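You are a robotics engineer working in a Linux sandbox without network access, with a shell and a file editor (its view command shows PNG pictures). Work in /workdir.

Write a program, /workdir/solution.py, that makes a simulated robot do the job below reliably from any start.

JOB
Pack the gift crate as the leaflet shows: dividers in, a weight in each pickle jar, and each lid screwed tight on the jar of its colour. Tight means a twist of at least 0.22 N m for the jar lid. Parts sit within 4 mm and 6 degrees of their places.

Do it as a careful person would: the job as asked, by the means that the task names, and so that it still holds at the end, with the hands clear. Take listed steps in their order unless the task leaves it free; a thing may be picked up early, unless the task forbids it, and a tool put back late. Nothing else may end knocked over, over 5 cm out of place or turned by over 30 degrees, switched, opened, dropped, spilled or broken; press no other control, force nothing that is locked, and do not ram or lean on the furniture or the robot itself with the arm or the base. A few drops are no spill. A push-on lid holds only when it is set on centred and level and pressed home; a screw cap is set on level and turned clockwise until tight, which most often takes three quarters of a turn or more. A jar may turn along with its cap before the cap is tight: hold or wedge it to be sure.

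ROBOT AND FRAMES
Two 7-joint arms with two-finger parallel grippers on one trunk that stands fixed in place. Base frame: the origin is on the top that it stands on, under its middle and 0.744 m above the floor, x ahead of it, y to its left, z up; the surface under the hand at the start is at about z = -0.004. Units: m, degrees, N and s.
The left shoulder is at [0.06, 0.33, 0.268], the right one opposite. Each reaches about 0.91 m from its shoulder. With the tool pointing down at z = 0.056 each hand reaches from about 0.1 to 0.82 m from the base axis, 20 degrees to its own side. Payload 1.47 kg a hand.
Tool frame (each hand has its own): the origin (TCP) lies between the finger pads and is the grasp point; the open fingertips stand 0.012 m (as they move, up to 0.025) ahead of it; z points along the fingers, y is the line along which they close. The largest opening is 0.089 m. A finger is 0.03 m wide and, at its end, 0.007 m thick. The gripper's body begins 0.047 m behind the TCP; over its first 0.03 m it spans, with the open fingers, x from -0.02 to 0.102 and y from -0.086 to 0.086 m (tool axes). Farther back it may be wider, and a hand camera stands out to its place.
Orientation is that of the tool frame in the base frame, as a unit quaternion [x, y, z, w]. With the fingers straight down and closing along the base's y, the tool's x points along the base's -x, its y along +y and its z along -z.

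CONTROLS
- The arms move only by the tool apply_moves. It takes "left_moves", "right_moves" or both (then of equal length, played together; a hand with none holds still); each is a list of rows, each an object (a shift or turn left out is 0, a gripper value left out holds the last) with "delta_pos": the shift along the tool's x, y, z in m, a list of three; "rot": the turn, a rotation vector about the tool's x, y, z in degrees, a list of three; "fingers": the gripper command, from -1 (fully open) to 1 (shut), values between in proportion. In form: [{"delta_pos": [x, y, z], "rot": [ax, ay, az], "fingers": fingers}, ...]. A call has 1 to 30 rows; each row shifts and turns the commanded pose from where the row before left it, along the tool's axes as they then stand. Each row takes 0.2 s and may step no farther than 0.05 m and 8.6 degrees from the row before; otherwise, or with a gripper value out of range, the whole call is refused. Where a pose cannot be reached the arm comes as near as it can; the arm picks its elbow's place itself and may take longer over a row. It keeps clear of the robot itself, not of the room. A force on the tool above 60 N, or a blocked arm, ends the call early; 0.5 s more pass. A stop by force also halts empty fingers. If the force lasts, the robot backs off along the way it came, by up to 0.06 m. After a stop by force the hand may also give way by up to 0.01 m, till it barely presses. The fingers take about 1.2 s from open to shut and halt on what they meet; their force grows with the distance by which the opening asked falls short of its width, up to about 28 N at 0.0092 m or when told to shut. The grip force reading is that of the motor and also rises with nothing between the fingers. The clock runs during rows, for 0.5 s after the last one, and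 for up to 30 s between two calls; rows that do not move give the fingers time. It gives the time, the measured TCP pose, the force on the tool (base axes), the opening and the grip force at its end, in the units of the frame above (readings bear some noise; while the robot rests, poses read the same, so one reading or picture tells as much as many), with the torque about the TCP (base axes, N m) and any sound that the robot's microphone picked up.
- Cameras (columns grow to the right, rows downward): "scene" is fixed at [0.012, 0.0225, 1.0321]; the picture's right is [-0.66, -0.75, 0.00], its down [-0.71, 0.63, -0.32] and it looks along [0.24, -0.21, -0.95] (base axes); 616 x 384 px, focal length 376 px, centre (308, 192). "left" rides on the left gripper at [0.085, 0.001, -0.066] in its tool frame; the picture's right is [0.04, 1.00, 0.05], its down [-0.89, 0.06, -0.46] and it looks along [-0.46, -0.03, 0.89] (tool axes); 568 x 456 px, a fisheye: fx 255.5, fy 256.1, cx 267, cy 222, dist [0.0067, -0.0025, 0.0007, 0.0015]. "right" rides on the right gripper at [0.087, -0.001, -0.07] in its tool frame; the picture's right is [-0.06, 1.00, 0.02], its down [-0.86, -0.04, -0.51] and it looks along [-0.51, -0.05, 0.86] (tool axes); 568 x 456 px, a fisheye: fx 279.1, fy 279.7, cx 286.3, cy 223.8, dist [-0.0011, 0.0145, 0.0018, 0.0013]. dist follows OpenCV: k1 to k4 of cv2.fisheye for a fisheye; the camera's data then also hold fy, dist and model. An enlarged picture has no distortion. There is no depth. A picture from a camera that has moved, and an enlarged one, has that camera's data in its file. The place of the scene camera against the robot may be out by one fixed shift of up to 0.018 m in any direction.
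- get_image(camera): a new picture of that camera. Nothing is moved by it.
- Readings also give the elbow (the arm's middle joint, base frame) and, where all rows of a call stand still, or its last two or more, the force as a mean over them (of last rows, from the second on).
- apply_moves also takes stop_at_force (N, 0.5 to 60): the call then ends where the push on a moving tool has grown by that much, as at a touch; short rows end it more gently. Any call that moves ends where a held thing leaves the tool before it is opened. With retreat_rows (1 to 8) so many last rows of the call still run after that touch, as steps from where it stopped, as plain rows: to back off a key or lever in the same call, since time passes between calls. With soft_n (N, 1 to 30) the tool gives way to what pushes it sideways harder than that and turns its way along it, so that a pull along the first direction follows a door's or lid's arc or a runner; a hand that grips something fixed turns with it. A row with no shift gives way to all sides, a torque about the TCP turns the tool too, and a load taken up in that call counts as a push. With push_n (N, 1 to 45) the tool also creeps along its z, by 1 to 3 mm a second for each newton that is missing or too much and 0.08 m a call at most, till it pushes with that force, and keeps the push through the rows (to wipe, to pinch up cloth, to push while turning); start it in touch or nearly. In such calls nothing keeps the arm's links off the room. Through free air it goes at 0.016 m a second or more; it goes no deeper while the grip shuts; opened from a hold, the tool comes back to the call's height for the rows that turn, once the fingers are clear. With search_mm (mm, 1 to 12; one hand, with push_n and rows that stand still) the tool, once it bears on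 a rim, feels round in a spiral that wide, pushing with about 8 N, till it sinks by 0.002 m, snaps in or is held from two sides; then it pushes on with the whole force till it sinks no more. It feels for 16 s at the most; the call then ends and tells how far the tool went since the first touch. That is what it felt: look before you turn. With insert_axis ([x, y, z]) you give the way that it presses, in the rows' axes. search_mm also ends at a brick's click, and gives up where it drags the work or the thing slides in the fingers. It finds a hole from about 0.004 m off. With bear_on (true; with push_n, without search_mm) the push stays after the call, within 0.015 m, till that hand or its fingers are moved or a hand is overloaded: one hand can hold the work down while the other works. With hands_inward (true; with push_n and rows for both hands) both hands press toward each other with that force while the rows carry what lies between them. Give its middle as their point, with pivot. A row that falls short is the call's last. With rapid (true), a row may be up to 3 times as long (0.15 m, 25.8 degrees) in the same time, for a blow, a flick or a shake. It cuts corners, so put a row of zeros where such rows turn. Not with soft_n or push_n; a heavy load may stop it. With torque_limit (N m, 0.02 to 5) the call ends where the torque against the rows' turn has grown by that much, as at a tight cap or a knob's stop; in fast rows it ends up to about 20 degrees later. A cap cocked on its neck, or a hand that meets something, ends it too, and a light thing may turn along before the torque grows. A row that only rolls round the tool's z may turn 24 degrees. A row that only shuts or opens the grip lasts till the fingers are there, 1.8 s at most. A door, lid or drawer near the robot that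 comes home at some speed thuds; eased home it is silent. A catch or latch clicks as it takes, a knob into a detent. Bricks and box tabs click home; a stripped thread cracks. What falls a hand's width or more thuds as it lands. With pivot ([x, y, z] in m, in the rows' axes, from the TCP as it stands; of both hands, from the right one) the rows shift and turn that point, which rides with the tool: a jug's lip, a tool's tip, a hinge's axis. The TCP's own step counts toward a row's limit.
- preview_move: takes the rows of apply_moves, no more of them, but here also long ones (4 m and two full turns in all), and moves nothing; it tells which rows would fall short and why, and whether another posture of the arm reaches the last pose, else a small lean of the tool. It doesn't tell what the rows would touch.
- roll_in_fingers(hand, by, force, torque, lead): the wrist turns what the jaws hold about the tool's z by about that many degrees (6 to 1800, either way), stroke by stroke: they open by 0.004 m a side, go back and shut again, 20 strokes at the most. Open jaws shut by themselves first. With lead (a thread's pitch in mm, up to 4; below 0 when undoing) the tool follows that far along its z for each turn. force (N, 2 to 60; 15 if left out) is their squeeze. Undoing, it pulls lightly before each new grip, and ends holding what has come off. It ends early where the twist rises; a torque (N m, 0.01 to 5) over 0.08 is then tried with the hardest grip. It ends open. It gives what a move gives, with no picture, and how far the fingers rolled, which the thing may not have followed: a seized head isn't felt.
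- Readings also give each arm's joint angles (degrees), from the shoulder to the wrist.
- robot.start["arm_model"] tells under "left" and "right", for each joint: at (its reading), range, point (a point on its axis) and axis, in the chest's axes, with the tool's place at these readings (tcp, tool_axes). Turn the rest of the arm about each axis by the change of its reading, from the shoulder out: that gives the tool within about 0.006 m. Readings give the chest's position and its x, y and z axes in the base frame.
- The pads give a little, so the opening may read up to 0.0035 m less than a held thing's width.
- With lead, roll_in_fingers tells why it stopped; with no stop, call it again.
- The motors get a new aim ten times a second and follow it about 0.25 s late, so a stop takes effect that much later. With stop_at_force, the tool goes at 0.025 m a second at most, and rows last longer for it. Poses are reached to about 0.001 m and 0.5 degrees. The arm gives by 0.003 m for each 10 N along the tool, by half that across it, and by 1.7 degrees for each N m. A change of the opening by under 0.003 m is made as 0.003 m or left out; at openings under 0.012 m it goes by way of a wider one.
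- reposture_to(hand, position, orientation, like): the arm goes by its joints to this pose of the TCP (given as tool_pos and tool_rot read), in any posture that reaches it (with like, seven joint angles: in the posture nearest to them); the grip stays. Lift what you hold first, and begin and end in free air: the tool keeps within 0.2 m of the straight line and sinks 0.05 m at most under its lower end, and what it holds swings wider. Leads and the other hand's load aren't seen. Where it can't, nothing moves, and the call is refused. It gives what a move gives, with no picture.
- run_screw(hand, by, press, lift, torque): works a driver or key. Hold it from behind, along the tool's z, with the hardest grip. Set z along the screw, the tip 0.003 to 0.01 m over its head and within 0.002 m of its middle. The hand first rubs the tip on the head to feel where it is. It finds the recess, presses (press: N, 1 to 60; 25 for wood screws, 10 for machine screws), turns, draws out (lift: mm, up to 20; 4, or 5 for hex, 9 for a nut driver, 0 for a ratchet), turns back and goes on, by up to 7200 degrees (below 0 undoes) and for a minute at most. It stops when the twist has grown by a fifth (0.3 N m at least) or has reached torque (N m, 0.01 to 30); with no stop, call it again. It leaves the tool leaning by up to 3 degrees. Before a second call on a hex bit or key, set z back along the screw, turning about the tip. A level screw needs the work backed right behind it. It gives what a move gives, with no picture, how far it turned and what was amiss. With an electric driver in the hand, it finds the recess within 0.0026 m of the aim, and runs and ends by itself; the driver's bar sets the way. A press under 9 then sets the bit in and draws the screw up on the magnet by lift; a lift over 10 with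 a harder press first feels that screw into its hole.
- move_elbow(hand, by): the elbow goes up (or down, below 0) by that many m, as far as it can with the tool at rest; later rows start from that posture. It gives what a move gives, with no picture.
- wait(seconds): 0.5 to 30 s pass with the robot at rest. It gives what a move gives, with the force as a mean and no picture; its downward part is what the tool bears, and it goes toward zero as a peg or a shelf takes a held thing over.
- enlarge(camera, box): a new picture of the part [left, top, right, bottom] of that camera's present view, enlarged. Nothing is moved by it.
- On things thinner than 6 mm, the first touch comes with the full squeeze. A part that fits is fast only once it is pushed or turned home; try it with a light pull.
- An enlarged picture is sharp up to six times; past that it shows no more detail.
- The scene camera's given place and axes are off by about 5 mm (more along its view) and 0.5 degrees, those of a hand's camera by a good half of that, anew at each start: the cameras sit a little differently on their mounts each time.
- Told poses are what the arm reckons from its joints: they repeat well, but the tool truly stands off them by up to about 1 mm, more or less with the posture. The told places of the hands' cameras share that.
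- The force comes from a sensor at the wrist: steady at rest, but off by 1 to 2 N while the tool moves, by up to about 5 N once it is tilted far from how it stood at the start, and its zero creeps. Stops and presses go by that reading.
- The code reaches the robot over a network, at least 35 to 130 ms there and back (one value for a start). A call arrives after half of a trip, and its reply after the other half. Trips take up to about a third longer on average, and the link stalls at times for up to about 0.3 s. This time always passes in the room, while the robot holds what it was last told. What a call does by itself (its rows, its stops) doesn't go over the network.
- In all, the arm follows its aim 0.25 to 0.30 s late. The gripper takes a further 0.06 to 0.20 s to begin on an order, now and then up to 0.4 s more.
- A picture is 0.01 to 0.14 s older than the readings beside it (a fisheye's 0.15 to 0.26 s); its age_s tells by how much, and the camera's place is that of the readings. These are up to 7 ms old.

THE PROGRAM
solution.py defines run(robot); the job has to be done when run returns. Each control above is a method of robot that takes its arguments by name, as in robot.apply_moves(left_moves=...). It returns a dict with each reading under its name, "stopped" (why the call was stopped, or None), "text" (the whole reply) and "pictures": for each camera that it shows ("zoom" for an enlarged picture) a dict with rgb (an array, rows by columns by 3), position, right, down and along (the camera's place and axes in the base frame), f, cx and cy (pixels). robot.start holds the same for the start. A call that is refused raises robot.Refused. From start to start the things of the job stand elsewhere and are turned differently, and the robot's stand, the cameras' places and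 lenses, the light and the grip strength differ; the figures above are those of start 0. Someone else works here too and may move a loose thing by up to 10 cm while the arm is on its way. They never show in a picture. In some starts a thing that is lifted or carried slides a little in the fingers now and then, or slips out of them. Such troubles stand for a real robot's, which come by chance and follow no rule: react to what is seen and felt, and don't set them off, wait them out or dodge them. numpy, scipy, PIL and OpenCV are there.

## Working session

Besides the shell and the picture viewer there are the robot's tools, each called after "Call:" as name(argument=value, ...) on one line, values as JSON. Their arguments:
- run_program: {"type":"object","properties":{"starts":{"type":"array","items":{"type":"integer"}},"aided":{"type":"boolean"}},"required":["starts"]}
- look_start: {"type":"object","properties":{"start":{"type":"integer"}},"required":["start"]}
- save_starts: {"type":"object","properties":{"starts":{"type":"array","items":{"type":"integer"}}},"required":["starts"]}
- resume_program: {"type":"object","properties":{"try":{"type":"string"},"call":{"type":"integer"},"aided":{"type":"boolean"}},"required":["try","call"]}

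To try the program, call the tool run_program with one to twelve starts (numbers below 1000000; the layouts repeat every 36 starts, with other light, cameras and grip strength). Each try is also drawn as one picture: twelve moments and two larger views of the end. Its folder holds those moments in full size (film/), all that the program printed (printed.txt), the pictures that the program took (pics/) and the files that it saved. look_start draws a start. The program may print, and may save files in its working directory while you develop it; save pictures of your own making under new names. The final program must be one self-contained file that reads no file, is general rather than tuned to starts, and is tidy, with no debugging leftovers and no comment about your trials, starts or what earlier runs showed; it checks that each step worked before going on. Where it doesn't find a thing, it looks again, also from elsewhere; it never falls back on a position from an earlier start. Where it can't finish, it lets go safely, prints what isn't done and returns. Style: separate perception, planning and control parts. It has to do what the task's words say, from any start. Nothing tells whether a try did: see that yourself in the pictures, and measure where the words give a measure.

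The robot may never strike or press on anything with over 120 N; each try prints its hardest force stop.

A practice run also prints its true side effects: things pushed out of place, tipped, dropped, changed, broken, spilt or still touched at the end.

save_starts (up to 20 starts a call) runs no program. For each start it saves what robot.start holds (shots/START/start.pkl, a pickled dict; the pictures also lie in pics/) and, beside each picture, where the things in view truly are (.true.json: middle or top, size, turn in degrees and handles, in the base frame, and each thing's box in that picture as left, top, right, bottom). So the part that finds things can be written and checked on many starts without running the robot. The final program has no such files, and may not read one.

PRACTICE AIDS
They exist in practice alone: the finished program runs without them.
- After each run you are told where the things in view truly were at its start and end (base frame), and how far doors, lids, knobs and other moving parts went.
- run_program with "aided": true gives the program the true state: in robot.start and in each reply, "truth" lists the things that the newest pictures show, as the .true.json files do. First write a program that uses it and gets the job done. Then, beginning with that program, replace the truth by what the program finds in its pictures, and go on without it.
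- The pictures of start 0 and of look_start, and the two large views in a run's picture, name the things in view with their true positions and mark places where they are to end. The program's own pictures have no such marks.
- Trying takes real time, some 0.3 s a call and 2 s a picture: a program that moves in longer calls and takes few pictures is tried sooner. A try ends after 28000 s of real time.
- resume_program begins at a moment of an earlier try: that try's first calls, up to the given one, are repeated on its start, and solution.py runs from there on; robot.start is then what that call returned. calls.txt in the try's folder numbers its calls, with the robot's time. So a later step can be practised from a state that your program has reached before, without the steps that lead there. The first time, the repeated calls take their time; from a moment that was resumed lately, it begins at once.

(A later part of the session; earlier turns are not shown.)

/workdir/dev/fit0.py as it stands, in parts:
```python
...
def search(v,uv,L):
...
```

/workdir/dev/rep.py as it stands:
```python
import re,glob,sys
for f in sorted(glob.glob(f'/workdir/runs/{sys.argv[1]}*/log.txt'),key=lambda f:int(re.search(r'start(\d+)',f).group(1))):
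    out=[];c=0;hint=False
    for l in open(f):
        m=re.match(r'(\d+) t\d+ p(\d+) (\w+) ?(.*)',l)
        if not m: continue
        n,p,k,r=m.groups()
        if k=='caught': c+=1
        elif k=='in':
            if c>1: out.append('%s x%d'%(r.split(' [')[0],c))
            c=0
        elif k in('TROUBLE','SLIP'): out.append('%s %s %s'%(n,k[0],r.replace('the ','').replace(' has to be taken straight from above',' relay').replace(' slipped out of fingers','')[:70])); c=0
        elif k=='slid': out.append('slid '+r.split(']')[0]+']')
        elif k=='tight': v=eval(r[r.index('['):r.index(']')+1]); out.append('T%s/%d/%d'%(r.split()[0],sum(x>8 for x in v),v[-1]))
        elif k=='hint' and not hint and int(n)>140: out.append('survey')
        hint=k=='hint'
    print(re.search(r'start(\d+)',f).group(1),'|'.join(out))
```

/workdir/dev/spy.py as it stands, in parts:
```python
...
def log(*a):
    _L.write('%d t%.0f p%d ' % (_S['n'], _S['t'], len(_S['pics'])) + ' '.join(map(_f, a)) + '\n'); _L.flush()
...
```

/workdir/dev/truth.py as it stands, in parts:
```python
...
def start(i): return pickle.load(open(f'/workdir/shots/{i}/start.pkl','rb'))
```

Call:
run_program(starts=[122,123,125,128,131,132,136,138,140,108,110,129], aided=false)

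```text
start 122: the program ran to its end; ended at 1798 s after 1108 calls; force stops 0; side effects: none; picture: runs/021_start122/film.png
truly, at the start (base frame, m): long divider middle [0.48, 0.043, 0.031], turned 97.0 degrees; short divider middle [0.452, 0.036, 0.031], turned 97.0 degrees; lime pickle jar middle [0.245, -0.161, 0.049], turned -5.0 degrees; pickle weight middle [0.235, 0.243, 0.018], turned 174.0 degrees; chilli pickle jar middle [0.308, 0.205, 0.049], turned -101.0 degrees; pickle weight middle [0.295, -0.08, 0.018], turned 74.0 degrees; garlic pickle jar middle [0.383, -0.172, 0.049], turned 126.0 degrees; pickle weight middle [0.329, 0.379, 0.018], turned 35.0 degrees; mango pickle jar middle [0.265, 0.139, 0.049], turned -2.0 degrees; pickle weight middle [0.275, -0.301, 0.018], turned -177.0 degrees; jar lid middle [0.492, -0.315, 0.016], turned 75.0 degrees; jar lid middle [0.453, -0.248, 0.016], turned -88.0 degrees; jar lid middle [0.317, 0.274, 0.016], turned 12.0 degrees; jar lid middle [0.454, 0.37, 0.016], turned -43.0 degrees; pickle crate leaflet middle [0.615, 0.097, 0.13], turned -84.0 degrees; gift crate middle [0.331, 0.025, 0.03], turned -83.0 degrees
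truly, at the end (base frame, m): long divider middle [0.335, 0.024, 0.037], turned 95.0 degrees; short divider middle [0.335, 0.024, 0.037], turned -175.0 degrees; lime pickle jar middle [0.361, 0.054, 0.054], turned 4.0 degrees; pickle weight middle [0.361, 0.053, 0.083], turned 173.0 degrees; chilli pickle jar middle [0.309, -0.007, 0.054], turned -176.0 degrees; pickle weight middle [0.308, -0.008, 0.083], turned -101.0 degrees; garlic pickle jar middle [0.305, 0.049, 0.054], turned -177.0 degrees; pickle weight middle [0.365, -0.002, 0.083], turned -53.0 degrees; mango pickle jar middle [0.365, -0.001, 0.054], turned 0.0 degrees; pickle weight middle [0.305, 0.049, 0.083], turned -122.0 degrees; jar lid middle [0.361, 0.054, 0.091], turned -121.0 degrees; jar lid middle [0.309, -0.007, 0.091], turned 58.0 degrees; jar lid middle [0.305, 0.049, 0.091], turned 7.0 degrees; jar lid middle [0.365, -0.001, 0.091], turned -81.0 degrees; checked napkin middle [0.219, 0.613, 0.011], its own corners [[0.256, 0.672, -0.002], [0.305, 0.577, 0.024], [0.231, 0.458, -0.002], [0.103, 0.693, -0.002]], 39% lying open; striped towel middle [0.36, -0.51, 0.02], its own corners [[0.347, -0.455, 0.0], [0.268, -0.602, 0.0], [0.475, -0.575, 0.0], [0.316, -0.45, 0.047]], 24% lying open
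The crate is packed and all lids are tight.

start 123: the program ran to its end; ended at 1767 s after 1009 calls; force stops 0; side effects: none; picture: runs/021_start123/film.png
truly, at the start (base frame, m): long divider middle [0.473, -0.008, 0.03], turned 86.0 degrees; short divider middle [0.432, -0.005, 0.03], turned 86.0 degrees; chilli pickle jar middle [0.269, -0.117, 0.049], turned 155.0 degrees; pickle weight middle [0.227, 0.168, 0.016], turned -129.0 degrees; lime pickle jar middle [0.368, -0.125, 0.049], turned -11.0 degrees; pickle weight middle [0.196, -0.156, 0.016], turned -105.0 degrees; garlic pickle jar middle [0.405, 0.149, 0.049], turned 41.0 degrees; pickle weight middle [0.376, 0.269, 0.016], turned 105.0 degrees; mango pickle jar middle [0.281, 0.232, 0.049], turned 44.0 degrees; pickle weight middle [0.237, -0.361, 0.016], turned 60.0 degrees; jar lid middle [0.398, 0.366, 0.014], turned -174.0 degrees; jar lid middle [0.44, -0.318, 0.014], turned -13.0 degrees; jar lid middle [0.504, 0.285, 0.014], turned -134.0 degrees; jar lid middle [0.346, -0.222, 0.014], turned -154.0 degrees; pickle crate leaflet middle [0.608, -0.017, 0.127], turned -94.0 degrees; gift crate middle [0.323, 0.003, 0.029], turned -94.0 degrees
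truly, at the end (base frame, m): long divider middle [0.323, 0.003, 0.036], turned 83.0 degrees; short divider middle [0.324, 0.003, 0.036], turned 173.0 degrees; chilli pickle jar middle [0.355, 0.027, 0.055], turned 170.0 degrees; pickle weight middle [0.355, 0.028, 0.086], turned -129.0 degrees; lime pickle jar middle [0.291, -0.023, 0.055], turned -7.0 degrees; pickle weight middle [0.289, -0.023, 0.086], turned -123.0 degrees; garlic pickle jar middle [0.3, 0.034, 0.055], turned 82.0 degrees; pickle weight middle [0.346, -0.029, 0.086], turned 16.0 degrees; mango pickle jar middle [0.347, -0.028, 0.055], turned -11.0 degrees; pickle weight middle [0.3, 0.035, 0.086], turned 92.0 degrees; jar lid middle [0.355, 0.027, 0.094], turned 101.0 degrees; jar lid middle [0.291, -0.023, 0.094], turned -5.0 degrees; jar lid middle [0.3, 0.034, 0.094], turned 142.0 degrees; jar lid middle [0.347, -0.028, 0.094], turned -167.0 degrees; checked napkin middle [0.327, 0.602, 0.008], its own corners [[0.374, 0.653, -0.005], [0.404, 0.55, 0.021], [0.308, 0.447, -0.005], [0.228, 0.703, -0.004]], 39% lying open; striped towel middle [0.247, -0.527, 0.017], its own corners [[0.245, -0.47, -0.003], [0.139, -0.6, -0.003], [0.348, -0.613, -0.003], [0.216, -0.46, 0.044]], 24% lying open
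The crate is packed and all lids are tight.

start 125: the program ran to its end; ended at 1888 s after 1076 calls; force stops 0; side effects: none; picture: runs/021_start125/film.png
truly, at the start (base frame, m): long divider middle [0.501, -0.135, 0.032], turned 87.0 degrees; short divider middle [0.472, -0.135, 0.032], turned 88.0 degrees; lime pickle jar middle [0.415, 0.046, 0.05], turned -75.0 degrees; pickle weight middle [0.261, 0.024, 0.018], turned -16.0 degrees; mango pickle jar middle [0.274, -0.276, 0.05], turned -143.0 degrees; pickle weight middle [0.297, -0.336, 0.018], turned 71.0 degrees; chilli pickle jar middle [0.33, 0.006, 0.05], turned -26.0 degrees; pickle weight middle [0.502, 0.207, 0.018], turned 141.0 degrees; garlic pickle jar middle [0.465, -0.288, 0.05], turned 39.0 degrees; pickle weight middle [0.265, -0.503, 0.018], turned 3.0 degrees; jar lid middle [0.329, 0.17, 0.015], turned -23.0 degrees; jar lid middle [0.501, -0.421, 0.015], turned 21.0 degrees; jar lid middle [0.337, -0.482, 0.015], turned -87.0 degrees; jar lid middle [0.503, 0.144, 0.015], turned -121.0 degrees; pickle crate leaflet middle [0.644, -0.141, 0.129], turned -92.0 degrees; gift crate middle [0.357, -0.131, 0.031], turned -92.0 degrees
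truly, at the end (base frame, m): long divider middle [0.358, -0.133, 0.037], turned 85.0 degrees; short divider middle [0.359, -0.133, 0.037], turned -5.0 degrees; lime pickle jar middle [0.39, -0.107, 0.056], turned -96.0 degrees; pickle weight middle [0.385, -0.166, 0.087], turned -79.0 degrees; mango pickle jar middle [0.327, -0.161, 0.056], turned -96.0 degrees; pickle weight middle [0.389, -0.108, 0.087], turned 56.0 degrees; chilli pickle jar middle [0.332, -0.102, 0.056], turned -7.0 degrees; pickle weight middle [0.331, -0.101, 0.087], turned 57.0 degrees; garlic pickle jar middle [0.385, -0.165, 0.056], turned -9.0 degrees; pickle weight middle [0.325, -0.161, 0.087], turned 38.0 degrees; jar lid middle [0.39, -0.107, 0.094], turned -120.0 degrees; jar lid middle [0.327, -0.161, 0.094], turned 1.0 degrees; jar lid middle [0.332, -0.102, 0.094], turned -93.0 degrees; jar lid middle [0.385, -0.165, 0.094], turned 139.0 degrees; striped towel middle [0.302, -0.664, 0.018], its own corners [[0.299, -0.607, -0.002], [0.198, -0.741, -0.001], [0.407, -0.746, -0.001], [0.269, -0.598, 0.046]], 24% lying open; checked napkin middle [0.338, 0.467, 0.01], its own corners [[0.384, 0.52, -0.003], [0.417, 0.419, 0.023], [0.326, 0.312, -0.003], [0.235, 0.565, -0.003]], 39% lying open
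The crate is packed and all lids are tight.

start 128: the program ran to its end; ended at 1213 s after 801 calls; force stops 0; side effects: none; picture: runs/021_start128/film.png
truly, at the start (base frame, m): long divider middle [0.424, -0.002, 0.024], turned 93.0 degrees; short divider middle [0.452, -0.01, 0.024], turned 90.0 degrees; chilli pickle jar middle [0.416, -0.226, 0.042], turned -30.0 degrees; pickle weight middle [0.284, 0.197, 0.011], turned 54.0 degrees; garlic pickle jar middle [0.289, -0.14, 0.042], turned 92.0 degrees; pickle weight middle [0.3, -0.232, 0.011], turned 19.0 degrees; mango pickle jar middle [0.211, 0.167, 0.042], turned -168.0 degrees; pickle weight middle [0.302, 0.258, 0.011], turned 104.0 degrees; lime pickle jar middle [0.359, 0.175, 0.042], turned -159.0 degrees; pickle weight middle [0.237, -0.248, 0.011], turned -90.0 degrees; jar lid middle [0.392, -0.298, 0.009], turned 154.0 degrees; jar lid middle [0.276, 0.36, 0.009], turned -47.0 degrees; jar lid middle [0.496, -0.263, 0.009], turned 6.0 degrees; jar lid middle [0.418, 0.34, 0.009], turned 77.0 degrees; pickle crate leaflet middle [0.602, 0.008, 0.123], turned -87.0 degrees; gift crate middle [0.315, -0.007, 0.023], turned -87.0 degrees
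truly, at the end (base frame, m): long divider middle [0.314, -0.006, 0.03], turned 93.0 degrees; short divider middle [0.313, -0.005, 0.03], turned 3.0 degrees; chilli pickle jar middle [0.341, 0.023, 0.047], turned 2.0 degrees; pickle weight middle [0.283, 0.197, 0.011], turned 54.0 degrees; garlic pickle jar middle [0.287, -0.034, 0.047], turned 94.0 degrees; pickle weight middle [0.341, 0.023, 0.076], turned 99.0 degrees; mango pickle jar middle [0.285, 0.022, 0.047], turned -177.0 degrees; pickle weight middle [0.302, 0.259, 0.011], turned 104.0 degrees; lime pickle jar middle [0.343, -0.032, 0.047], turned -177.0 degrees; pickle weight middle [0.237, -0.248, 0.011], turned -90.0 degrees; jar lid middle [0.392, -0.298, 0.009], turned 154.0 degrees; jar lid middle [0.276, 0.36, 0.009], turned -47.0 degrees; jar lid middle [0.496, -0.263, 0.009], turned 6.0 degrees; jar lid middle [0.418, 0.34, 0.009], turned 77.0 degrees; striped towel middle [0.302, -0.542, 0.013], its own corners [[0.293, -0.486, -0.007], [0.203, -0.627, -0.007], [0.412, -0.615, -0.007], [0.263, -0.479, 0.04]], 24% lying open; checked napkin middle [0.249, 0.589, 0.004], its own corners [[0.291, 0.645, -0.009], [0.332, 0.546, 0.017], [0.249, 0.433, -0.009], [0.139, 0.678, -0.009]], 39% lying open
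Gave up: no loose weight was found. Not done: weight for the purple jar, weight for the yellow jar, weight for the green jar, red lid for the red jar, purple lid for the purple jar, yellow lid for the yellow jar, green lid for the green jar.

start 131: the program ran to its end; ended at 2093 s after 1242 calls; force stops 0; side effects: none; picture: runs/021_start131/film.png
truly, at the start (base frame, m): long divider middle [0.527, -0.006, 0.026], turned 83.0 degrees; short divider middle [0.484, -0.001, 0.026], turned 83.0 degrees; lime pickle jar middle [0.285, 0.154, 0.044], turned 0.0 degrees; pickle weight middle [0.362, 0.136, 0.013], turned 58.0 degrees; chilli pickle jar middle [0.471, 0.153, 0.044], turned 51.0 degrees; pickle weight middle [0.263, -0.2, 0.013], turned -34.0 degrees; garlic pickle jar middle [0.257, -0.109, 0.044], turned -1.0 degrees; pickle weight middle [0.472, 0.315, 0.013], turned 103.0 degrees; mango pickle jar middle [0.334, -0.105, 0.044], turned -108.0 degrees; pickle weight middle [0.243, -0.35, 0.013], turned -137.0 degrees; jar lid middle [0.457, -0.232, 0.01], turned -167.0 degrees; jar lid middle [0.558, 0.3, 0.01], turned -144.0 degrees; jar lid middle [0.428, 0.284, 0.01], turned -166.0 degrees; jar lid middle [0.471, -0.364, 0.01], turned 2.0 degrees; gift crate middle [0.37, 0.012, 0.025], turned -97.0 degrees; pickle crate board middle [0.38, 0.011, 0.004], turned -97.0 degrees
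truly, at the end (base frame, m): long divider middle [0.374, 0.014, 0.031], turned 82.0 degrees; short divider middle [0.375, 0.015, 0.031], turned 172.0 degrees; lime pickle jar middle [0.406, 0.04, 0.049], turned -10.0 degrees; pickle weight middle [0.351, 0.047, 0.078], turned -15.0 degrees; chilli pickle jar middle [0.341, -0.011, 0.049], turned -10.0 degrees; pickle weight middle [0.406, 0.041, 0.078], turned 13.0 degrees; garlic pickle jar middle [0.349, 0.047, 0.049], turned -10.0 degrees; pickle weight middle [0.399, -0.018, 0.078], turned 77.0 degrees; mango pickle jar middle [0.399, -0.018, 0.049], turned -101.0 degrees; pickle weight middle [0.341, -0.011, 0.078], turned -116.0 degrees; jar lid middle [0.406, 0.04, 0.086], turned -121.0 degrees; jar lid middle [0.341, -0.011, 0.086], turned -172.0 degrees; jar lid middle [0.349, 0.047, 0.086], turned 77.0 degrees; jar lid middle [0.399, -0.018, 0.086], turned -27.0 degrees; striped towel middle [0.271, -0.514, 0.014], its own corners [[0.272, -0.457, -0.006], [0.16, -0.582, -0.005], [0.368, -0.604, -0.005], [0.243, -0.446, 0.041]], 24% lying open; checked napkin middle [0.401, 0.61, 0.006], its own corners [[0.451, 0.659, -0.008], [0.476, 0.555, 0.019], [0.376, 0.456, -0.008], [0.306, 0.716, -0.007]], 39% lying open
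The crate is packed and all lids are tight.

start 132: the program ran to its end; ended at 1734 s after 1024 calls; force stops 0; side effects: none; picture: runs/021_start132/film.png
truly, at the start (base frame, m): long divider middle [0.472, -0.135, 0.035], turned 82.0 degrees; short divider middle [0.45, -0.121, 0.035], turned 83.0 degrees; chilli pickle jar middle [0.247, 0.095, 0.053], turned -89.0 degrees; pickle weight middle [0.248, 0.012, 0.021], turned -37.0 degrees; lime pickle jar middle [0.395, 0.094, 0.053], turned -103.0 degrees; pickle weight middle [0.301, -0.31, 0.021], turned 153.0 degrees; garlic pickle jar middle [0.345, -0.253, 0.053], turned 94.0 degrees; pickle weight middle [0.351, 0.244, 0.021], turned -104.0 degrees; mango pickle jar middle [0.266, -0.23, 0.053], turned 142.0 degrees; pickle weight middle [0.271, -0.39, 0.021], turned -63.0 degrees; jar lid middle [0.478, 0.226, 0.019], turned 49.0 degrees; jar lid middle [0.479, 0.102, 0.019], turned 35.0 degrees; jar lid middle [0.413, -0.488, 0.019], turned -178.0 degrees; jar lid middle [0.28, -0.452, 0.019], turned -42.0 degrees; gift crate middle [0.341, -0.108, 0.034], turned -97.0 degrees; pickle crate board middle [0.351, -0.109, 0.012], turned -97.0 degrees
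truly, at the end (base frame, m): long divider middle [0.345, -0.11, 0.041], turned 80.0 degrees; short divider middle [0.346, -0.11, 0.041], turned -10.0 degrees; chilli pickle jar middle [0.378, -0.088, 0.059], turned -102.0 degrees; pickle weight middle [0.311, -0.133, 0.09], turned -20.0 degrees; lime pickle jar middle [0.312, -0.132, 0.059], turned -100.0 degrees; pickle weight middle [0.323, -0.079, 0.09], turned -126.0 degrees; garlic pickle jar middle [0.323, -0.078, 0.059], turned 78.0 degrees; pickle weight middle [0.379, -0.088, 0.09], turned 167.0 degrees; mango pickle jar middle [0.368, -0.143, 0.059], turned 76.0 degrees; pickle weight middle [0.368, -0.143, 0.09], turned -41.0 degrees; jar lid middle [0.378, -0.088, 0.097], turned -30.0 degrees; jar lid middle [0.312, -0.132, 0.097], turned 51.0 degrees; jar lid middle [0.323, -0.078, 0.097], turned -150.0 degrees; jar lid middle [0.368, -0.143, 0.097], turned 74.0 degrees; striped towel middle [0.24, -0.634, 0.022], its own corners [[0.241, -0.577, 0.002], [0.129, -0.701, 0.002], [0.337, -0.724, 0.002], [0.212, -0.565, 0.049]], 24% lying open; checked napkin middle [0.374, 0.49, 0.013], its own corners [[0.424, 0.539, 0.0], [0.448, 0.435, 0.026], [0.348, 0.336, 0.0], [0.28, 0.596, 0.001]], 39% lying open
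The crate is packed and all lids are tight.

start 136: the program ran to its end; ended at 2020 s after 1184 calls; force stops 0; side effects: none; picture: runs/021_start136/film.png
truly, at the start (base frame, m): long divider middle [0.432, 0.102, 0.029], turned 103.0 degrees; short divider middle [0.474, 0.096, 0.029], turned 101.0 degrees; chilli pickle jar middle [0.246, 0.246, 0.048], turned -145.0 degrees; pickle weight middle [0.159, 0.274, 0.015], turned -91.0 degrees; garlic pickle jar middle [0.281, -0.101, 0.048], turned -140.0 degrees; pickle weight middle [0.357, -0.118, 0.015], turned 66.0 degrees; lime pickle jar middle [0.504, -0.016, 0.048], turned 39.0 degrees; pickle weight middle [0.31, 0.326, 0.015], turned 135.0 degrees; mango pickle jar middle [0.426, 0.253, 0.048], turned -61.0 degrees; pickle weight middle [0.328, -0.252, 0.015], turned -50.0 degrees; jar lid middle [0.392, 0.421, 0.013], turned 102.0 degrees; jar lid middle [0.314, 0.397, 0.013], turned -98.0 degrees; jar lid middle [0.553, -0.214, 0.013], turned 110.0 degrees; jar lid middle [0.386, -0.26, 0.013], turned -156.0 degrees; gift crate middle [0.339, 0.085, 0.028], turned -78.0 degrees; pickle crate board middle [0.348, 0.087, 0.006], turned -78.0 degrees
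truly, at the end (base frame, m): long divider middle [0.346, 0.08, 0.035], turned -81.0 degrees; short divider middle [0.347, 0.08, 0.035], turned -171.0 degrees; chilli pickle jar middle [0.37, 0.112, 0.054], turned -173.0 degrees; pickle weight middle [0.378, 0.057, 0.084], turned 104.0 degrees; garlic pickle jar middle [0.323, 0.046, 0.054], turned -171.0 degrees; pickle weight middle [0.322, 0.045, 0.084], turned 44.0 degrees; lime pickle jar middle [0.315, 0.103, 0.054], turned 97.0 degrees; pickle weight middle [0.371, 0.112, 0.084], turned 49.0 degrees; mango pickle jar middle [0.378, 0.057, 0.054], turned -85.0 degrees; pickle weight middle [0.314, 0.102, 0.084], turned 34.0 degrees; jar lid middle [0.37, 0.112, 0.092], turned -41.0 degrees; jar lid middle [0.323, 0.046, 0.092], turned 122.0 degrees; jar lid middle [0.315, 0.103, 0.092], turned 147.0 degrees; jar lid middle [0.378, 0.057, 0.092], turned -120.0 degrees; checked napkin middle [0.181, 0.663, 0.007], its own corners [[0.213, 0.725, -0.006], [0.269, 0.634, 0.02], [0.205, 0.509, -0.006], [0.058, 0.734, -0.006]], 39% lying open; striped towel middle [0.409, -0.446, 0.016], its own corners [[0.392, -0.391, -0.004], [0.325, -0.545, -0.004], [0.529, -0.501, -0.004], [0.361, -0.389, 0.043]], 24% lying open
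The crate is packed and all lids are tight.

start 138: the program ran to its end; ended at 1322 s after 932 calls; force stops 0; side effects: none; picture: runs/021_start138/film.png
truly, at the start (base frame, m): long divider middle [0.506, 0.032, 0.028], turned 94.0 degrees; short divider middle [0.467, 0.03, 0.028], turned 119.0 degrees; garlic pickle jar middle [0.494, 0.225, 0.047], turned 159.0 degrees; pickle weight middle [0.267, 0.19, 0.015], turned -59.0 degrees; lime pickle jar middle [0.257, 0.255, 0.047], turned 24.0 degrees; pickle weight middle [0.322, -0.152, 0.015], turned 121.0 degrees; mango pickle jar middle [0.256, -0.188, 0.047], turned 96.0 degrees; pickle weight middle [0.303, 0.325, 0.015], turned 114.0 degrees; chilli pickle jar middle [0.428, -0.108, 0.047], turned 39.0 degrees; pickle weight middle [0.349, -0.258, 0.015], turned -133.0 degrees; jar lid middle [0.49, 0.332, 0.013], turned 4.0 degrees; jar lid middle [0.429, -0.239, 0.013], turned 137.0 degrees; jar lid middle [0.53, -0.239, 0.013], turned -118.0 degrees; jar lid middle [0.389, 0.355, 0.013], turned -64.0 degrees; gift crate middle [0.36, 0.023, 0.027], turned -86.0 degrees; pickle crate leaflet middle [0.645, 0.045, 0.126], turned -87.0 degrees
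truly, at the end (base frame, m): long divider middle [0.362, 0.022, 0.034], turned 95.0 degrees; short divider middle [0.361, 0.022, 0.034], turned -175.0 degrees; garlic pickle jar middle [0.386, 0.051, 0.052], turned 95.0 degrees; pickle weight middle [0.333, 0.046, 0.082], turned -113.0 degrees; lime pickle jar middle [0.336, -0.008, 0.052], turned 5.0 degrees; pickle weight middle [0.287, 0.001, 0.015], turned 72.0 degrees; mango pickle jar middle [0.333, 0.047, 0.052], turned 5.0 degrees; pickle weight middle [0.338, -0.008, 0.082], turned 30.0 degrees; chilli pickle jar middle [0.391, -0.002, 0.052], turned 95.0 degrees; pickle weight middle [0.387, 0.052, 0.082], turned -146.0 degrees; jar lid middle [0.49, 0.332, 0.013], turned 4.0 degrees; jar lid middle [0.43, -0.239, 0.013], turned 137.0 degrees; jar lid middle [0.53, -0.239, 0.013], turned -118.0 degrees; jar lid middle [0.389, 0.355, 0.013], turned -64.0 degrees; checked napkin middle [0.285, 0.617, 0.008], its own corners [[0.325, 0.674, -0.006], [0.368, 0.576, 0.021], [0.287, 0.461, -0.006], [0.173, 0.704, -0.005]], 39% lying open; striped towel middle [0.355, -0.513, 0.016], its own corners [[0.346, -0.456, -0.004], [0.258, -0.599, -0.003], [0.467, -0.584, -0.003], [0.316, -0.45, 0.043]], 24% lying open
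Gave up: no loose weight was found. Not done: weight for the red jar, purple lid for the purple jar, green lid for the green jar, yellow lid for the yellow jar, red lid for the red jar.

start 140: the program ran to its end; ended at 493 s after 277 calls; force stops 0; side effects: none; picture: runs/021_start140/film.png
truly, at the start (base frame, m): long divider middle [0.461, 0.086, 0.03], turned -101.0 degrees; short divider middle [0.513, 0.082, 0.03], turned -100.0 degrees; mango pickle jar middle [0.486, 0.246, 0.047], turned 13.0 degrees; pickle weight middle [0.335, 0.235, 0.017], turned 19.0 degrees; lime pickle jar middle [0.48, -0.083, 0.047], turned 173.0 degrees; pickle weight middle [0.219, -0.064, 0.017], turned -127.0 degrees; chilli pickle jar middle [0.341, -0.049, 0.047], turned -25.0 degrees; pickle weight middle [0.547, 0.282, 0.017], turned -157.0 degrees; garlic pickle jar middle [0.247, -0.014, 0.047], turned -166.0 degrees; pickle weight middle [0.27, -0.188, 0.017], turned 161.0 degrees; jar lid middle [0.462, -0.168, 0.014], turned -66.0 degrees; jar lid middle [0.463, 0.448, 0.014], turned 154.0 degrees; jar lid middle [0.407, -0.114, 0.014], turned -64.0 degrees; jar lid middle [0.53, 0.4, 0.014], turned 101.0 degrees; gift crate middle [0.371, 0.107, 0.029], turned -100.0 degrees; pickle crate board middle [0.38, 0.106, 0.008], turned -100.0 degrees
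truly, at the end (base frame, m): long divider middle [0.446, 0.086, 0.023], turned -100.0 degrees; short divider middle [0.513, 0.082, 0.03], turned -100.0 degrees; mango pickle jar middle [0.486, 0.246, 0.047], turned 13.0 degrees; pickle weight middle [0.335, 0.235, 0.017], turned 19.0 degrees; lime pickle jar middle [0.48, -0.083, 0.047], turned 173.0 degrees; pickle weight middle [0.219, -0.064, 0.017], turned -127.0 degrees; chilli pickle jar middle [0.341, -0.049, 0.047], turned -25.0 degrees; pickle weight middle [0.547, 0.282, 0.017], turned -157.0 degrees; garlic pickle jar middle [0.247, -0.014, 0.047], turned -166.0 degrees; pickle weight middle [0.27, -0.188, 0.017], turned 161.0 degrees; jar lid middle [0.462, -0.168, 0.014], turned -66.0 degrees; jar lid middle [0.463, 0.448, 0.014], turned 154.0 degrees; jar lid middle [0.407, -0.114, 0.014], turned -64.0 degrees; jar lid middle [0.53, 0.4, 0.014], turned 101.0 degrees; checked napkin middle [0.439, 0.67, 0.01], its own corners [[0.484, 0.709, -0.003], [0.509, 0.617, -0.003], [0.401, 0.592, -0.003], [0.373, 0.778, -0.002]], 33% lying open; striped towel middle [0.257, -0.381, 0.013], its own corners [[0.256, -0.332, -0.001], [0.137, -0.439, -0.001], [0.366, -0.467, -0.001], [0.371, -0.276, -0.001]], 36% lying open
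Gave up: there is no way to take the long divider. Not done: long divider, short divider, yellow jar, green jar, red jar, purple jar, weight for the yellow jar, weight for the green jar, weight for the red jar, weight for the purple jar, yellow lid for the yellow jar, green lid for the green jar, red lid for the red jar, purple lid for the purple jar.

start 108: the program ran to its end; ended at 2197 s after 1270 calls; force stops 0; side effects: none; picture: runs/021_start108/film.png
truly, at the start (base frame, m): long divider middle [0.494, -0.155, 0.029], turned 84.0 degrees; short divider middle [0.451, -0.151, 0.029], turned 84.0 degrees; mango pickle jar middle [0.41, 0.003, 0.047], turned 15.0 degrees; pickle weight middle [0.268, 0.096, 0.016], turned 97.0 degrees; lime pickle jar middle [0.274, 0.002, 0.047], turned 99.0 degrees; pickle weight middle [0.263, -0.3, 0.016], turned 93.0 degrees; garlic pickle jar middle [0.347, -0.31, 0.047], turned -118.0 degrees; pickle weight middle [0.371, 0.151, 0.016], turned 99.0 degrees; chilli pickle jar middle [0.195, -0.318, 0.047], turned 178.0 degrees; pickle weight middle [0.22, -0.455, 0.016], turned -29.0 degrees; jar lid middle [0.275, -0.482, 0.014], turned 68.0 degrees; jar lid middle [0.438, -0.455, 0.014], turned -105.0 degrees; jar lid middle [0.455, 0.21, 0.014], turned 66.0 degrees; jar lid middle [0.358, 0.236, 0.014], turned 155.0 degrees; pickle crate leaflet middle [0.622, -0.168, 0.129], turned -96.0 degrees; gift crate middle [0.337, -0.139, 0.029], turned -96.0 degrees
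truly, at the end (base frame, m): long divider middle [0.339, -0.142, 0.035], turned 82.0 degrees; short divider middle [0.34, -0.142, 0.035], turned -7.0 degrees; mango pickle jar middle [0.373, -0.116, 0.053], turned -8.0 degrees; pickle weight middle [0.305, -0.169, 0.081], turned 39.0 degrees; lime pickle jar middle [0.307, -0.168, 0.053], turned 172.0 degrees; pickle weight middle [0.373, -0.115, 0.081], turned 68.0 degrees; garlic pickle jar middle [0.315, -0.109, 0.053], turned -8.0 degrees; pickle weight middle [0.314, -0.108, 0.081], turned 30.0 degrees; chilli pickle jar middle [0.365, -0.174, 0.053], turned 169.0 degrees; pickle weight middle [0.364, -0.175, 0.081], turned 33.0 degrees; jar lid middle [0.373, -0.116, 0.089], turned 76.0 degrees; jar lid middle [0.307, -0.168, 0.089], turned -22.0 degrees; jar lid middle [0.315, -0.109, 0.089], turned 57.0 degrees; jar lid middle [0.365, -0.174, 0.089], turned 146.0 degrees; striped towel middle [0.244, -0.666, 0.018], its own corners [[0.245, -0.609, -0.002], [0.135, -0.735, -0.001], [0.343, -0.755, -0.001], [0.216, -0.598, 0.045]], 24% lying open; checked napkin middle [0.361, 0.46, 0.01], its own corners [[0.41, 0.509, -0.003], [0.436, 0.406, 0.023], [0.337, 0.306, -0.003], [0.265, 0.564, -0.003]], 39% lying open
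The crate is packed and all lids are tight.

start 110: the program ran to its end; ended at 1757 s after 1035 calls; force stops 0; side effects: none; picture: runs/021_start110/film.png
truly, at the start (base frame, m): long divider middle [0.508, 0.028, 0.03], turned 79.0 degrees; short divider middle [0.454, 0.048, 0.03], turned -125.0 degrees; lime pickle jar middle [0.248, 0.201, 0.049], turned 56.0 degrees; pickle weight middle [0.342, 0.201, 0.017], turned 147.0 degrees; mango pickle jar middle [0.211, -0.108, 0.049], turned -163.0 degrees; pickle weight middle [0.271, -0.17, 0.017], turned 55.0 degrees; chilli pickle jar middle [0.321, -0.093, 0.049], turned 56.0 degrees; pickle weight middle [0.402, 0.43, 0.017], turned -109.0 degrees; garlic pickle jar middle [0.431, 0.21, 0.049], turned -25.0 degrees; pickle weight middle [0.216, -0.259, 0.017], turned 142.0 degrees; jar lid middle [0.475, 0.39, 0.014], turned 118.0 degrees; jar lid middle [0.522, 0.261, 0.014], turned -160.0 degrees; jar lid middle [0.379, -0.154, 0.014], turned 171.0 degrees; jar lid middle [0.278, -0.274, 0.014], turned -13.0 degrees; gift crate middle [0.341, 0.067, 0.029], turned -100.0 degrees; pickle crate board middle [0.351, 0.066, 0.008], turned -100.0 degrees
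truly, at the end (base frame, m): long divider middle [0.34, 0.068, 0.036], turned 77.0 degrees; short divider middle [0.341, 0.068, 0.036], turned -13.0 degrees; lime pickle jar middle [0.376, 0.09, 0.054], turned 75.0 degrees; pickle weight middle [0.377, 0.091, 0.085], turned 150.0 degrees; mango pickle jar middle [0.304, 0.045, 0.054], turned 167.0 degrees; pickle weight middle [0.32, 0.102, 0.085], turned 101.0 degrees; chilli pickle jar middle [0.319, 0.103, 0.054], turned 75.0 degrees; pickle weight middle [0.303, 0.044, 0.085], turned -136.0 degrees; garlic pickle jar middle [0.363, 0.033, 0.054], turned -107.0 degrees; pickle weight middle [0.361, 0.033, 0.085], turned 133.0 degrees; jar lid middle [0.376, 0.09, 0.092], turned 52.0 degrees; jar lid middle [0.304, 0.045, 0.092], turned 1.0 degrees; jar lid middle [0.319, 0.103, 0.092], turned -180.0 degrees; jar lid middle [0.363, 0.033, 0.092], turned -29.0 degrees; checked napkin middle [0.403, 0.663, 0.009], its own corners [[0.455, 0.709, -0.004], [0.474, 0.604, 0.022], [0.37, 0.51, -0.004], [0.314, 0.773, -0.003]], 39% lying open; striped towel middle [0.215, -0.454, 0.018], its own corners [[0.219, -0.396, -0.002], [0.101, -0.515, -0.002], [0.307, -0.548, -0.002], [0.191, -0.383, 0.045]], 24% lying open
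The crate is packed and all lids are tight.

start 129: the program ran to its end; ended at 1656 s after 961 calls; force stops 0; side effects: none; picture: runs/021_start129/film.png
truly, at the start (base frame, m): long divider middle [0.534, -0.353, 0.033], turned 111.0 degrees; short divider middle [0.515, -0.37, 0.033], turned 104.0 degrees; lime pickle jar middle [0.334, -0.608, 0.051], turned 157.0 degrees; pickle weight middle [0.281, -0.265, 0.02], turned 86.0 degrees; chilli pickle jar middle [0.322, -0.191, 0.051], turned -87.0 degrees; pickle weight middle [0.416, -0.524, 0.02], turned 107.0 degrees; garlic pickle jar middle [0.513, -0.561, 0.051], turned 30.0 degrees; pickle weight middle [0.325, -0.108, 0.02], turned -106.0 degrees; mango pickle jar middle [0.464, -0.181, 0.051], turned 152.0 degrees; pickle weight middle [0.469, -0.751, 0.02], turned 123.0 degrees; jar lid middle [0.652, -0.624, 0.014], turned -7.0 degrees; jar lid middle [0.371, -0.017, 0.017], turned -170.0 degrees; jar lid middle [0.467, -0.055, 0.017], turned 130.0 degrees; jar lid middle [0.575, -0.666, 0.017], turned -27.0 degrees; gift crate middle [0.407, -0.397, 0.032], turned -76.0 degrees; pickle crate board middle [0.416, -0.395, 0.011], turned -76.0 degrees
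truly, at the end (base frame, m): long divider middle [0.409, -0.391, 0.039], turned 101.0 degrees; short divider middle [0.409, -0.39, 0.039], turned -169.0 degrees; lime pickle jar middle [0.432, -0.357, 0.057], turned -171.0 degrees; pickle weight middle [0.431, -0.358, 0.086], turned 20.0 degrees; chilli pickle jar middle [0.386, -0.425, 0.057], turned -168.0 degrees; pickle weight middle [0.376, -0.368, 0.086], turned 162.0 degrees; garlic pickle jar middle [0.376, -0.368, 0.057], turned 99.0 degrees; pickle weight middle [0.386, -0.426, 0.086], turned -142.0 degrees; mango pickle jar middle [0.442, -0.413, 0.057], turned 97.0 degrees; jar lid middle [0.432, -0.357, 0.094], turned 118.0 degrees; jar lid middle [0.386, -0.425, 0.094], turned 95.0 degrees; jar lid middle [0.376, -0.368, 0.094], turned 138.0 degrees; jar lid middle [0.442, -0.413, 0.094], turned -50.0 degrees; gift crate middle [0.409, -0.391, 0.032], turned -79.0 degrees; pickle crate board middle [0.416, -0.394, 0.011], turned -76.0 degrees; striped towel middle [0.498, -0.925, 0.021], its own corners [[0.479, -0.871, 0.001], [0.418, -1.027, 0.002], [0.62, -0.975, 0.002], [0.448, -0.87, 0.048]], 24% lying open
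The crate is packed and all lids are tight.
```

```bash
cd /workdir; cp -r dev/src dev/src_v3; python3 dev/rep.py 021 | cut -c1-520
```

```text
108 short divider x2|short divider x2|survey|survey|456 T green jar is no longer where it was seen|survey|683 T weight relay|716 T weight relay|T16/15/58|T17/8/91|T16/1/46|T17/4/53
110 575 T weight relay|T17/1/62|T17/13/63|T17/14/89|928 T purple lid relay|T18/5/61
122 long divider x8|475 T weight relay|500 T weight is no longer where it was seen|629 T weight relay|survey|T12/6/37|T12/7/37|T14/7/36|yellow lid x3|T12/7/36
123 483 T weight relay|T18/8/64|T18/8/50|T18/8/67|T18/10/56
125 long divider x7|purple jar x2|557 T weight is no longer where it was seen|survey|T16/8/71|T16/7/54|T18/14/80|T16/9/86
128 98 T leaflet could not be read|survey|long divider x3|short divider x3|survey|survey|survey
129 short divider x2|425 T weight is no longer where it was seen|614 T green lid relay|T15/11/70|T14/2/73|T14/5/78|T14/2/56
131 survey|survey|survey|607 T weight relay|687 T red jar does not show in its cell|survey|T17/8/57|T16/3/66|T16/12/69|T16/2/51
132 582 T weight relay|T15/4/44|743 T green lid|743 S green lid [478.2 103.4 137.8 -30.0 -0.25 -0.05]|749 T green lid for green jar does not sit in its place|T15/14/63|T15/15/69|T15/6/73
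136 131 T long divider is no longer where it was seen|147 T long divider is no longer where it was seen|161 T long divider is no longer where it was seen|173 T there is no way to take long divider|190 T long divider is no longer where it was seen|214 T fingers did not shut on long divider|290 T long divider does not go into its place|627 T weight relay|T17/5/39|T17/4/39|T19/9/39|T18/8/39
138 354 T yellow jar|354 S yellow jar [255.9 -187.7 112.0 5.86 0.14 -0.07]|361 T yellow jar does not sit in its place|519 T weight|519 S weight [279.4 -25.7 161.1 6.88 -0.22 -0.15]|537 T weight for green jar does not sit in its place|555 T there is no way to take weight|573 T there is no way to take weight|594 T there is no way to take weight|696 T there is no way to take weight|714 T there is no way to take weight|734 T there is no way to take weight|744 T weight is no longer where it was seen|survey|survey|survey
140 131 T long divider is no longer where it was seen|142 T long divider is no longer where it was seen|156 T long divider is no longer where it was seen|173 T fingers did not shut on long divider|203 T long divider|203 S long divider [460.2 81.1 148.9 78.7 -0.07 0.09]|221 T long divider does not sit in its place|239 T there is no way to take long divider|257 T there is no way to take long divider|275 T there is no way to take long divider
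```

```bash
cd /workdir; dev/lg 021_start128 'recognise weight' 140 | head -8; echo; dev/lg 021_start138 'recognise|SLIP|hint w|confirm' 140 640 | head -24; echo;  dev/lg 021_start140 'recognise|SLIP|left the' 140 | head -6
```

```text
537 p130 recognise weight [302.1 254.6 18.9 0.00 0.00 0.00 0.99] [0.99 0.19] 60.00 0.11
543 p132 recognise weight [282.6 193.4 18.4 0.00 0.00 0.00 0.99] [0.99 0.23] 57.10 0.11
551 p134 recognise weight [237.6 -247.6 21.8 0.00 0.00 0.00 1.00] [0.79 0.31] 60.48 0.10
557 p136 recognise weight [300.4 -231.1 20.6 0.00 0.00 0.00 1.00] [0.99 0.96] 55.74 0.12
641 p159 recognise weight [302.2 254.6 18.5 0.00 0.00 0.00 0.99] [0.99 0.23] 57.33 0.11
647 p161 recognise weight [282.5 193.2 18.4 0.00 0.00 0.00 0.99] [0.99 0.25] 57.49 0.11
655 p163 recognise weight [237.8 -247.6 21.5 0.00 0.00 0.00 1.00] [1.00 0.33] 54.74 0.11
703 p178 recognise weight [167.5 482.7 0.67 0.00 5.04 -19.4 1.00] [0.26 0.38] 58.15 0.12

642 p158 recognise weight [266.8 189.8 25.7 0.00 0.00 0.00 1.01] [0.98 0.97] 200.68 0.08
678 p166 confirm weight [0.60 -0.24 -0.37 -0.00 0.22 -0.77] [0.92 0.75] None
684 p168 recognise weight [325.1 40.6 108.6 0.00 0.00 0.00 1.00] [0.48 0.64] 164.88 0.05
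690 p170 recognise weight [330.5 0.40 102.5 0.00 0.00 0.00 1.00] [0.32 0.47] 160.00 0.09
696 p172 recognise weight [287.3 1.84 24.8 0.00 0.00 0.00 1.00] [0.97 0.77] 199.64 0.08
702 p174 recognise weight [325.0 41.3 107.0 0.00 0.00 0.00 1.00] [0.46 0.65] 153.30 0.07
708 p176 recognise weight [321.5 43.9 94.6 0.00 0.00 0.00 1.00] [0.53 0.25] 169.14 0.02
714 p178 recognise weight [287.5 1.95 24.7 0.00 0.00 0.00 0.99] [0.96 0.75] 203.92 0.08
722 p180 recognise weight [332.8 -8.36 114.8 0.00 0.00 0.00 1.00] [0.77 0.42] 184.62 0.07
728 p182 recognise weight [334.3 -7.71 103.7 0.00 0.00 0.00 1.00] [0.55 0.15] 184.98 0.08
734 p184 recognise weight [287.2 1.34 25.2 0.00 0.00 0.00 0.99] [0.93 0.90] 180.00 0.05
740 p186 recognise weight [332.7 -8.54 114.5 0.00 0.00 0.00 1.00] [0.80 0.45] 176.00 0.07
750 p189 recognise weight [337.0 -8.18 97.4 0.00 0.00 0.00 1.00] [0.79 0.54] 191.25 0.08
756 p191 recognise weight [337.1 -8.52 95.5 0.00 0.00 0.00 1.00] [0.92 0.65] 177.80 0.07
762 p193 recognise weight [287.2 1.45 25.7 0.00 0.00 0.00 0.99] [0.95 0.25] 177.86 0.07
805 p206 hint weight 0.72 [277.6 480.6 15.8 3.76]
811 p208 recognise weight [243.1 494.9 15.1 0.00 0.00 0.00 1.00] [0.26 0.42] 184.62 0.06
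854 p221 hint weight 0.77 [210.8 512.3 15.8 3.76]
854 p221 hint weight 0.71 [279.2 479.2 15.8 3.76]
854 p221 hint weight 0.68 [245.1 495.0 15.8 3.76]
862 p223 recognise weight [243.2 494.8 15.1 0.00 0.00 0.00 1.00] [0.26 0.39] 192.02 0.06
868 p225 recognise weight [243.4 495.4 15.5 0.00 0.00 0.00 1.00] [0.29 0.37] 186.68 0.07
874 p227 recognise weight [182.2 532.4 16.7 0.00 0.00 0.00 1.00] [0.34 0.28] 197.11 0.07
916 p240 hint weight 0.72 [277.6 480.6 15.8 3.76]

127 p36 recognise long divider [463.0 96.0 84.5 78.6 0.00 0.00 0.99] [0.81 0.43] 27.24 0.49
138 p39 recognise long divider [459.5 78.1 81.5 78.8 0.00 0.00 1.01] [0.75 0.49] 26.27 0.49
152 p42 recognise long divider [460.3 86.0 82.0 78.6 0.00 0.00 0.99] [0.79 0.49] 28.24 0.56
162 p45 recognise long divider [460.4 85.9 80.2 78.6 0.00 0.00 0.99] [0.77 0.54] 30.40 0.54
183 p49 recognise long divider [463.9 83.5 80.0 78.8 0.00 0.00 1.02] [0.61 0.55] 38.21 0.48
189 p51 recognise long divider [460.0 80.9 68.8 78.7 0.00 0.00 1.00] [0.88 0.54] 27.58 0.51
```

```bash
cd /workdir; dev/lg 021_start128 'plan|order|calibrated' 150; echo; dev/lg 021_start131 'recognise|STEP|hint [jld]|hint s' 120 100 420 | head -40
```

```text
33 p9 calibrated right [316.1 -6.59 44.2 2.58 0.06 -0.00 1.08 1.90 -0.76 -2.66 -0.43 -0.03 -0.21] [0.99 1.00 1.00 0.93 1.00 1.00 0.97]
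59 p16 calibrated left [315.1 -6.47 44.2 2.72 -0.02 -0.11 1.07 -1.87 1.99 0.96 -0.45 0.29 0.22] [0.97 0.98 1.00 0.98 0.98 0.97 1.00]
62 p17 plan 0.53 {'red': (1, 1), 'green': (1, -1), 'yellow': (-1, 1), 'purple': (-1, -1)}
71 p21 order 0.07 [0, 3, 2, 1]
74 p22 plan 0.53 {'red': (1, 1), 'green': (1, -1), 'yellow': (-1, 1), 'purple': (-1, -1)}
83 p26 order 0.06 [0, 3, 2, 1]
86 p27 plan 0.18 {'red': (1, 1), 'green': (1, -1), 'yellow': (-1, 1), 'purple': (-1, -1)}
89 p28 plan 0.54 {'red': (1, 1), 'green': (1, -1), 'yellow': (-1, 1), 'purple': (-1, -1)}
98 p32 order 0.00 [0, 3, 2, 1]
133 p41 calibrated right [316.2 -6.57 44.0 2.35 0.01 0.06 1.08 0.40 0.31 0.29 0.09 -0.14 0.18] [0.99 0.99 1.00 0.99 1.00 1.00 0.97]
159 p48 calibrated left [315.2 -6.57 44.1 2.51 0.03 -0.16 1.07 0.35 0.47 -0.19 0.06 -0.16 0.17] [0.99 0.99 1.00 0.98 0.99 0.98 1.00]
162 p49 plan 0.52 {'red': (1, 1), 'green': (1, -1), 'yellow': (-1, 1), 'purple': (-1, -1)}
171 p53 order 0.12 [0, 3, 2, 1]

113 p34 hint lid 0.97 [557.7 300.5 16.7 -6.89]
113 p34 hint lid 0.96 [469.8 -364.2 16.7 -6.89]
113 p34 hint lid 0.95 [427.4 284.5 16.7 -6.89]
113 p34 hint lid 0.95 [457.0 -232.7 16.7 -6.89]
113 p34 hint short divider 0.94 [483.6 -0.26 48.7 82.6]
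113 p34 hint long divider 0.88 [526.8 -5.47 48.7 82.3]
113 p34 hint jar 0.83 [286.3 155.0 84.7 -6.89]
113 p34 hint jar 0.75 [470.5 153.9 84.7 -6.89]
113 p34 hint jar 0.74 [333.5 -104.5 84.7 -6.89]
113 p34 hint jar 0.73 [255.9 -108.7 80.7 -6.89]
113 p34 STEP long divider
119 p36 recognise long divider [526.2 -6.90 40.9 83.4 0.00 0.00 0.99] [0.89 0.60] 39.39 0.58
165 p44 STEP short divider
171 p46 recognise short divider [483.5 -0.85 47.9 83.4 0.00 0.00 0.97] [0.94 0.93] 123.70 0.41
216 p54 STEP green jar
222 p56 recognise jar [284.8 153.6 84.0 0.09 0.00 0.00 0.98] [0.95 0.96] 124.52 0.36
263 p64 STEP red jar
269 p66 recognise jar [470.8 153.5 83.4 50.9 0.00 0.00 0.97] [0.89 0.96] 9.92 0.67
310 p74 STEP purple jar
318 p76 recognise jar [256.3 -108.2 84.0 -1.17 0.00 0.00 0.99] [0.70 0.88] 330.94 0.26
324 p78 recognise jar [333.9 -105.0 84.5 71.4 0.00 0.00 0.98] [0.80 0.92] 50.49 0.72
366 p91 hint lid 0.96 [557.7 300.5 16.7 -6.89]
366 p91 hint lid 0.96 [469.8 -364.2 16.7 -6.89]
366 p91 hint lid 0.95 [427.4 284.5 16.7 -6.89]
366 p91 hint lid 0.95 [457.0 -232.7 16.7 -6.89]
366 p91 hint jar 0.74 [335.0 -104.7 84.7 -6.89]
366 p91 hint jar 0.73 [256.3 -105.8 84.7 -6.89]
374 p93 recognise jar [256.5 -107.9 84.8 -1.35 0.00 0.00 1.01] [0.83 0.88] 320.39 0.24
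380 p95 recognise jar [334.0 -105.0 84.6 71.7 0.00 0.00 1.00] [0.82 0.92] 49.78 0.69
```

```bash
cd /workdir; python3 - <<'E'
import re,glob,numpy as np
np.set_printoptions(precision=2,suppress=True,linewidth=200)
D={}
O=[]
for f in glob.glob('runs/01[49]*/log.txt')+glob.glob('runs/021*/log.txt'):
    g=None
    for l in open(f):
        m=re.search(r'calibrated \w+ \[(.*?)\]',l)
        if m: g=float(m.group(1).split()[2])-44.5
        m=re.search(r' order ([\d.]+)',l)
        if m: O.append(float(m.group(1)))
        m=re.search(r' recognise (.*?) \[(.*?)\] \[(.*?)\] (\S+) (\S+)',l)
        if m:
            v=[float(x) for x in ' '.join(m.groups()[1:]).split()]
            if (v[7]+v[8])/2>0.6: D.setdefault(m.group(1),[]).append(v+[v[2]-g,int(re.search(r'start(\d+)',f).group(1))])
print('order',sorted(O))
for k in('jar','lid'):
    v=np.array(D[k]); h=(v[:,9]+20)%360-20
    for a,b in((-20,27),(27,80),(80,200),(200,340)):
        s=(h>a)&(h<=b); print(k,s.sum(),np.percentile(h[s],[0,5,50,95,100]),np.percentile(v[s,10],[0,5,50,95,100]))
for k in('long divider','short divider'):
    v=np.array(D[k]); print(k,np.sort(v[:,11]).round().astype(int)); print(np.percentile(v[:,7],[0,10,50]),np.percentile(v[:,8],[0,10,50]))
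E
```

```text
order [0.0, 0.06, 0.07, 0.12, 0.18, 0.19, 0.22, 0.25, 0.26, 0.27, 0.27, 0.28, 0.28, 0.28, 0.28, 0.29, 0.29, 0.29, 0.3, 0.3, 0.31, 0.31, 0.31, 0.32, 0.32, 0.32, 0.33, 0.34, 0.34, 0.35, 0.35, 0.36, 0.36, 0.36, 0.36, 0.38, 0.38]
jar 49 [-6.74 -3.89  3.84  9.13 10.38] [0.52 0.54 0.62 0.73 0.77]
jar 61 [32.71 45.52 48.46 51.03 51.81] [0.2  0.59 0.7  0.8  0.83]
jar 49 [ 81.22  96.07 119.71 134.16 137.04] [0.19 0.24 0.4  0.48 0.5 ]
jar 54 [258.97 260.27 264.12 279.3  330.94] [0.24 0.31 0.46 0.51 0.54]
lid 26 [-5.69 -4.49  2.56  6.76  8.96] [0.6  0.62 0.69 0.78 0.84]
lid 27 [42.42 44.56 47.36 53.6  54.74] [0.61 0.63 0.75 0.85 0.87]
lid 30 [102.06 107.6  121.55 138.39 140.63] [0.36 0.39 0.46 0.55 0.6 ]
lid 26 [253.89 259.34 268.55 282.32 283.19] [0.34 0.38 0.46 0.53 0.55]
long divider [33 34 34 36 39 44 45 45 46 46 46 46 46 46 46 46 46 46 46 46 46 46 47 47 47 47 47 47 47 47 47 47 47 47 47 47 47 48 53 54 62 64 67 76 77 77 78 79 79 80]
[0.64 0.75 0.91] [0.43 0.5  0.8 ]
short divider [44 45 45 45 46 46 46 46 46 46 46 46 46 46 46 46 46 46 46 46 47 47 47 47 47 47 47 47 47 47 48 48 48]
[0.85 0.87 0.94] [0.79 0.84 0.9 ]
```

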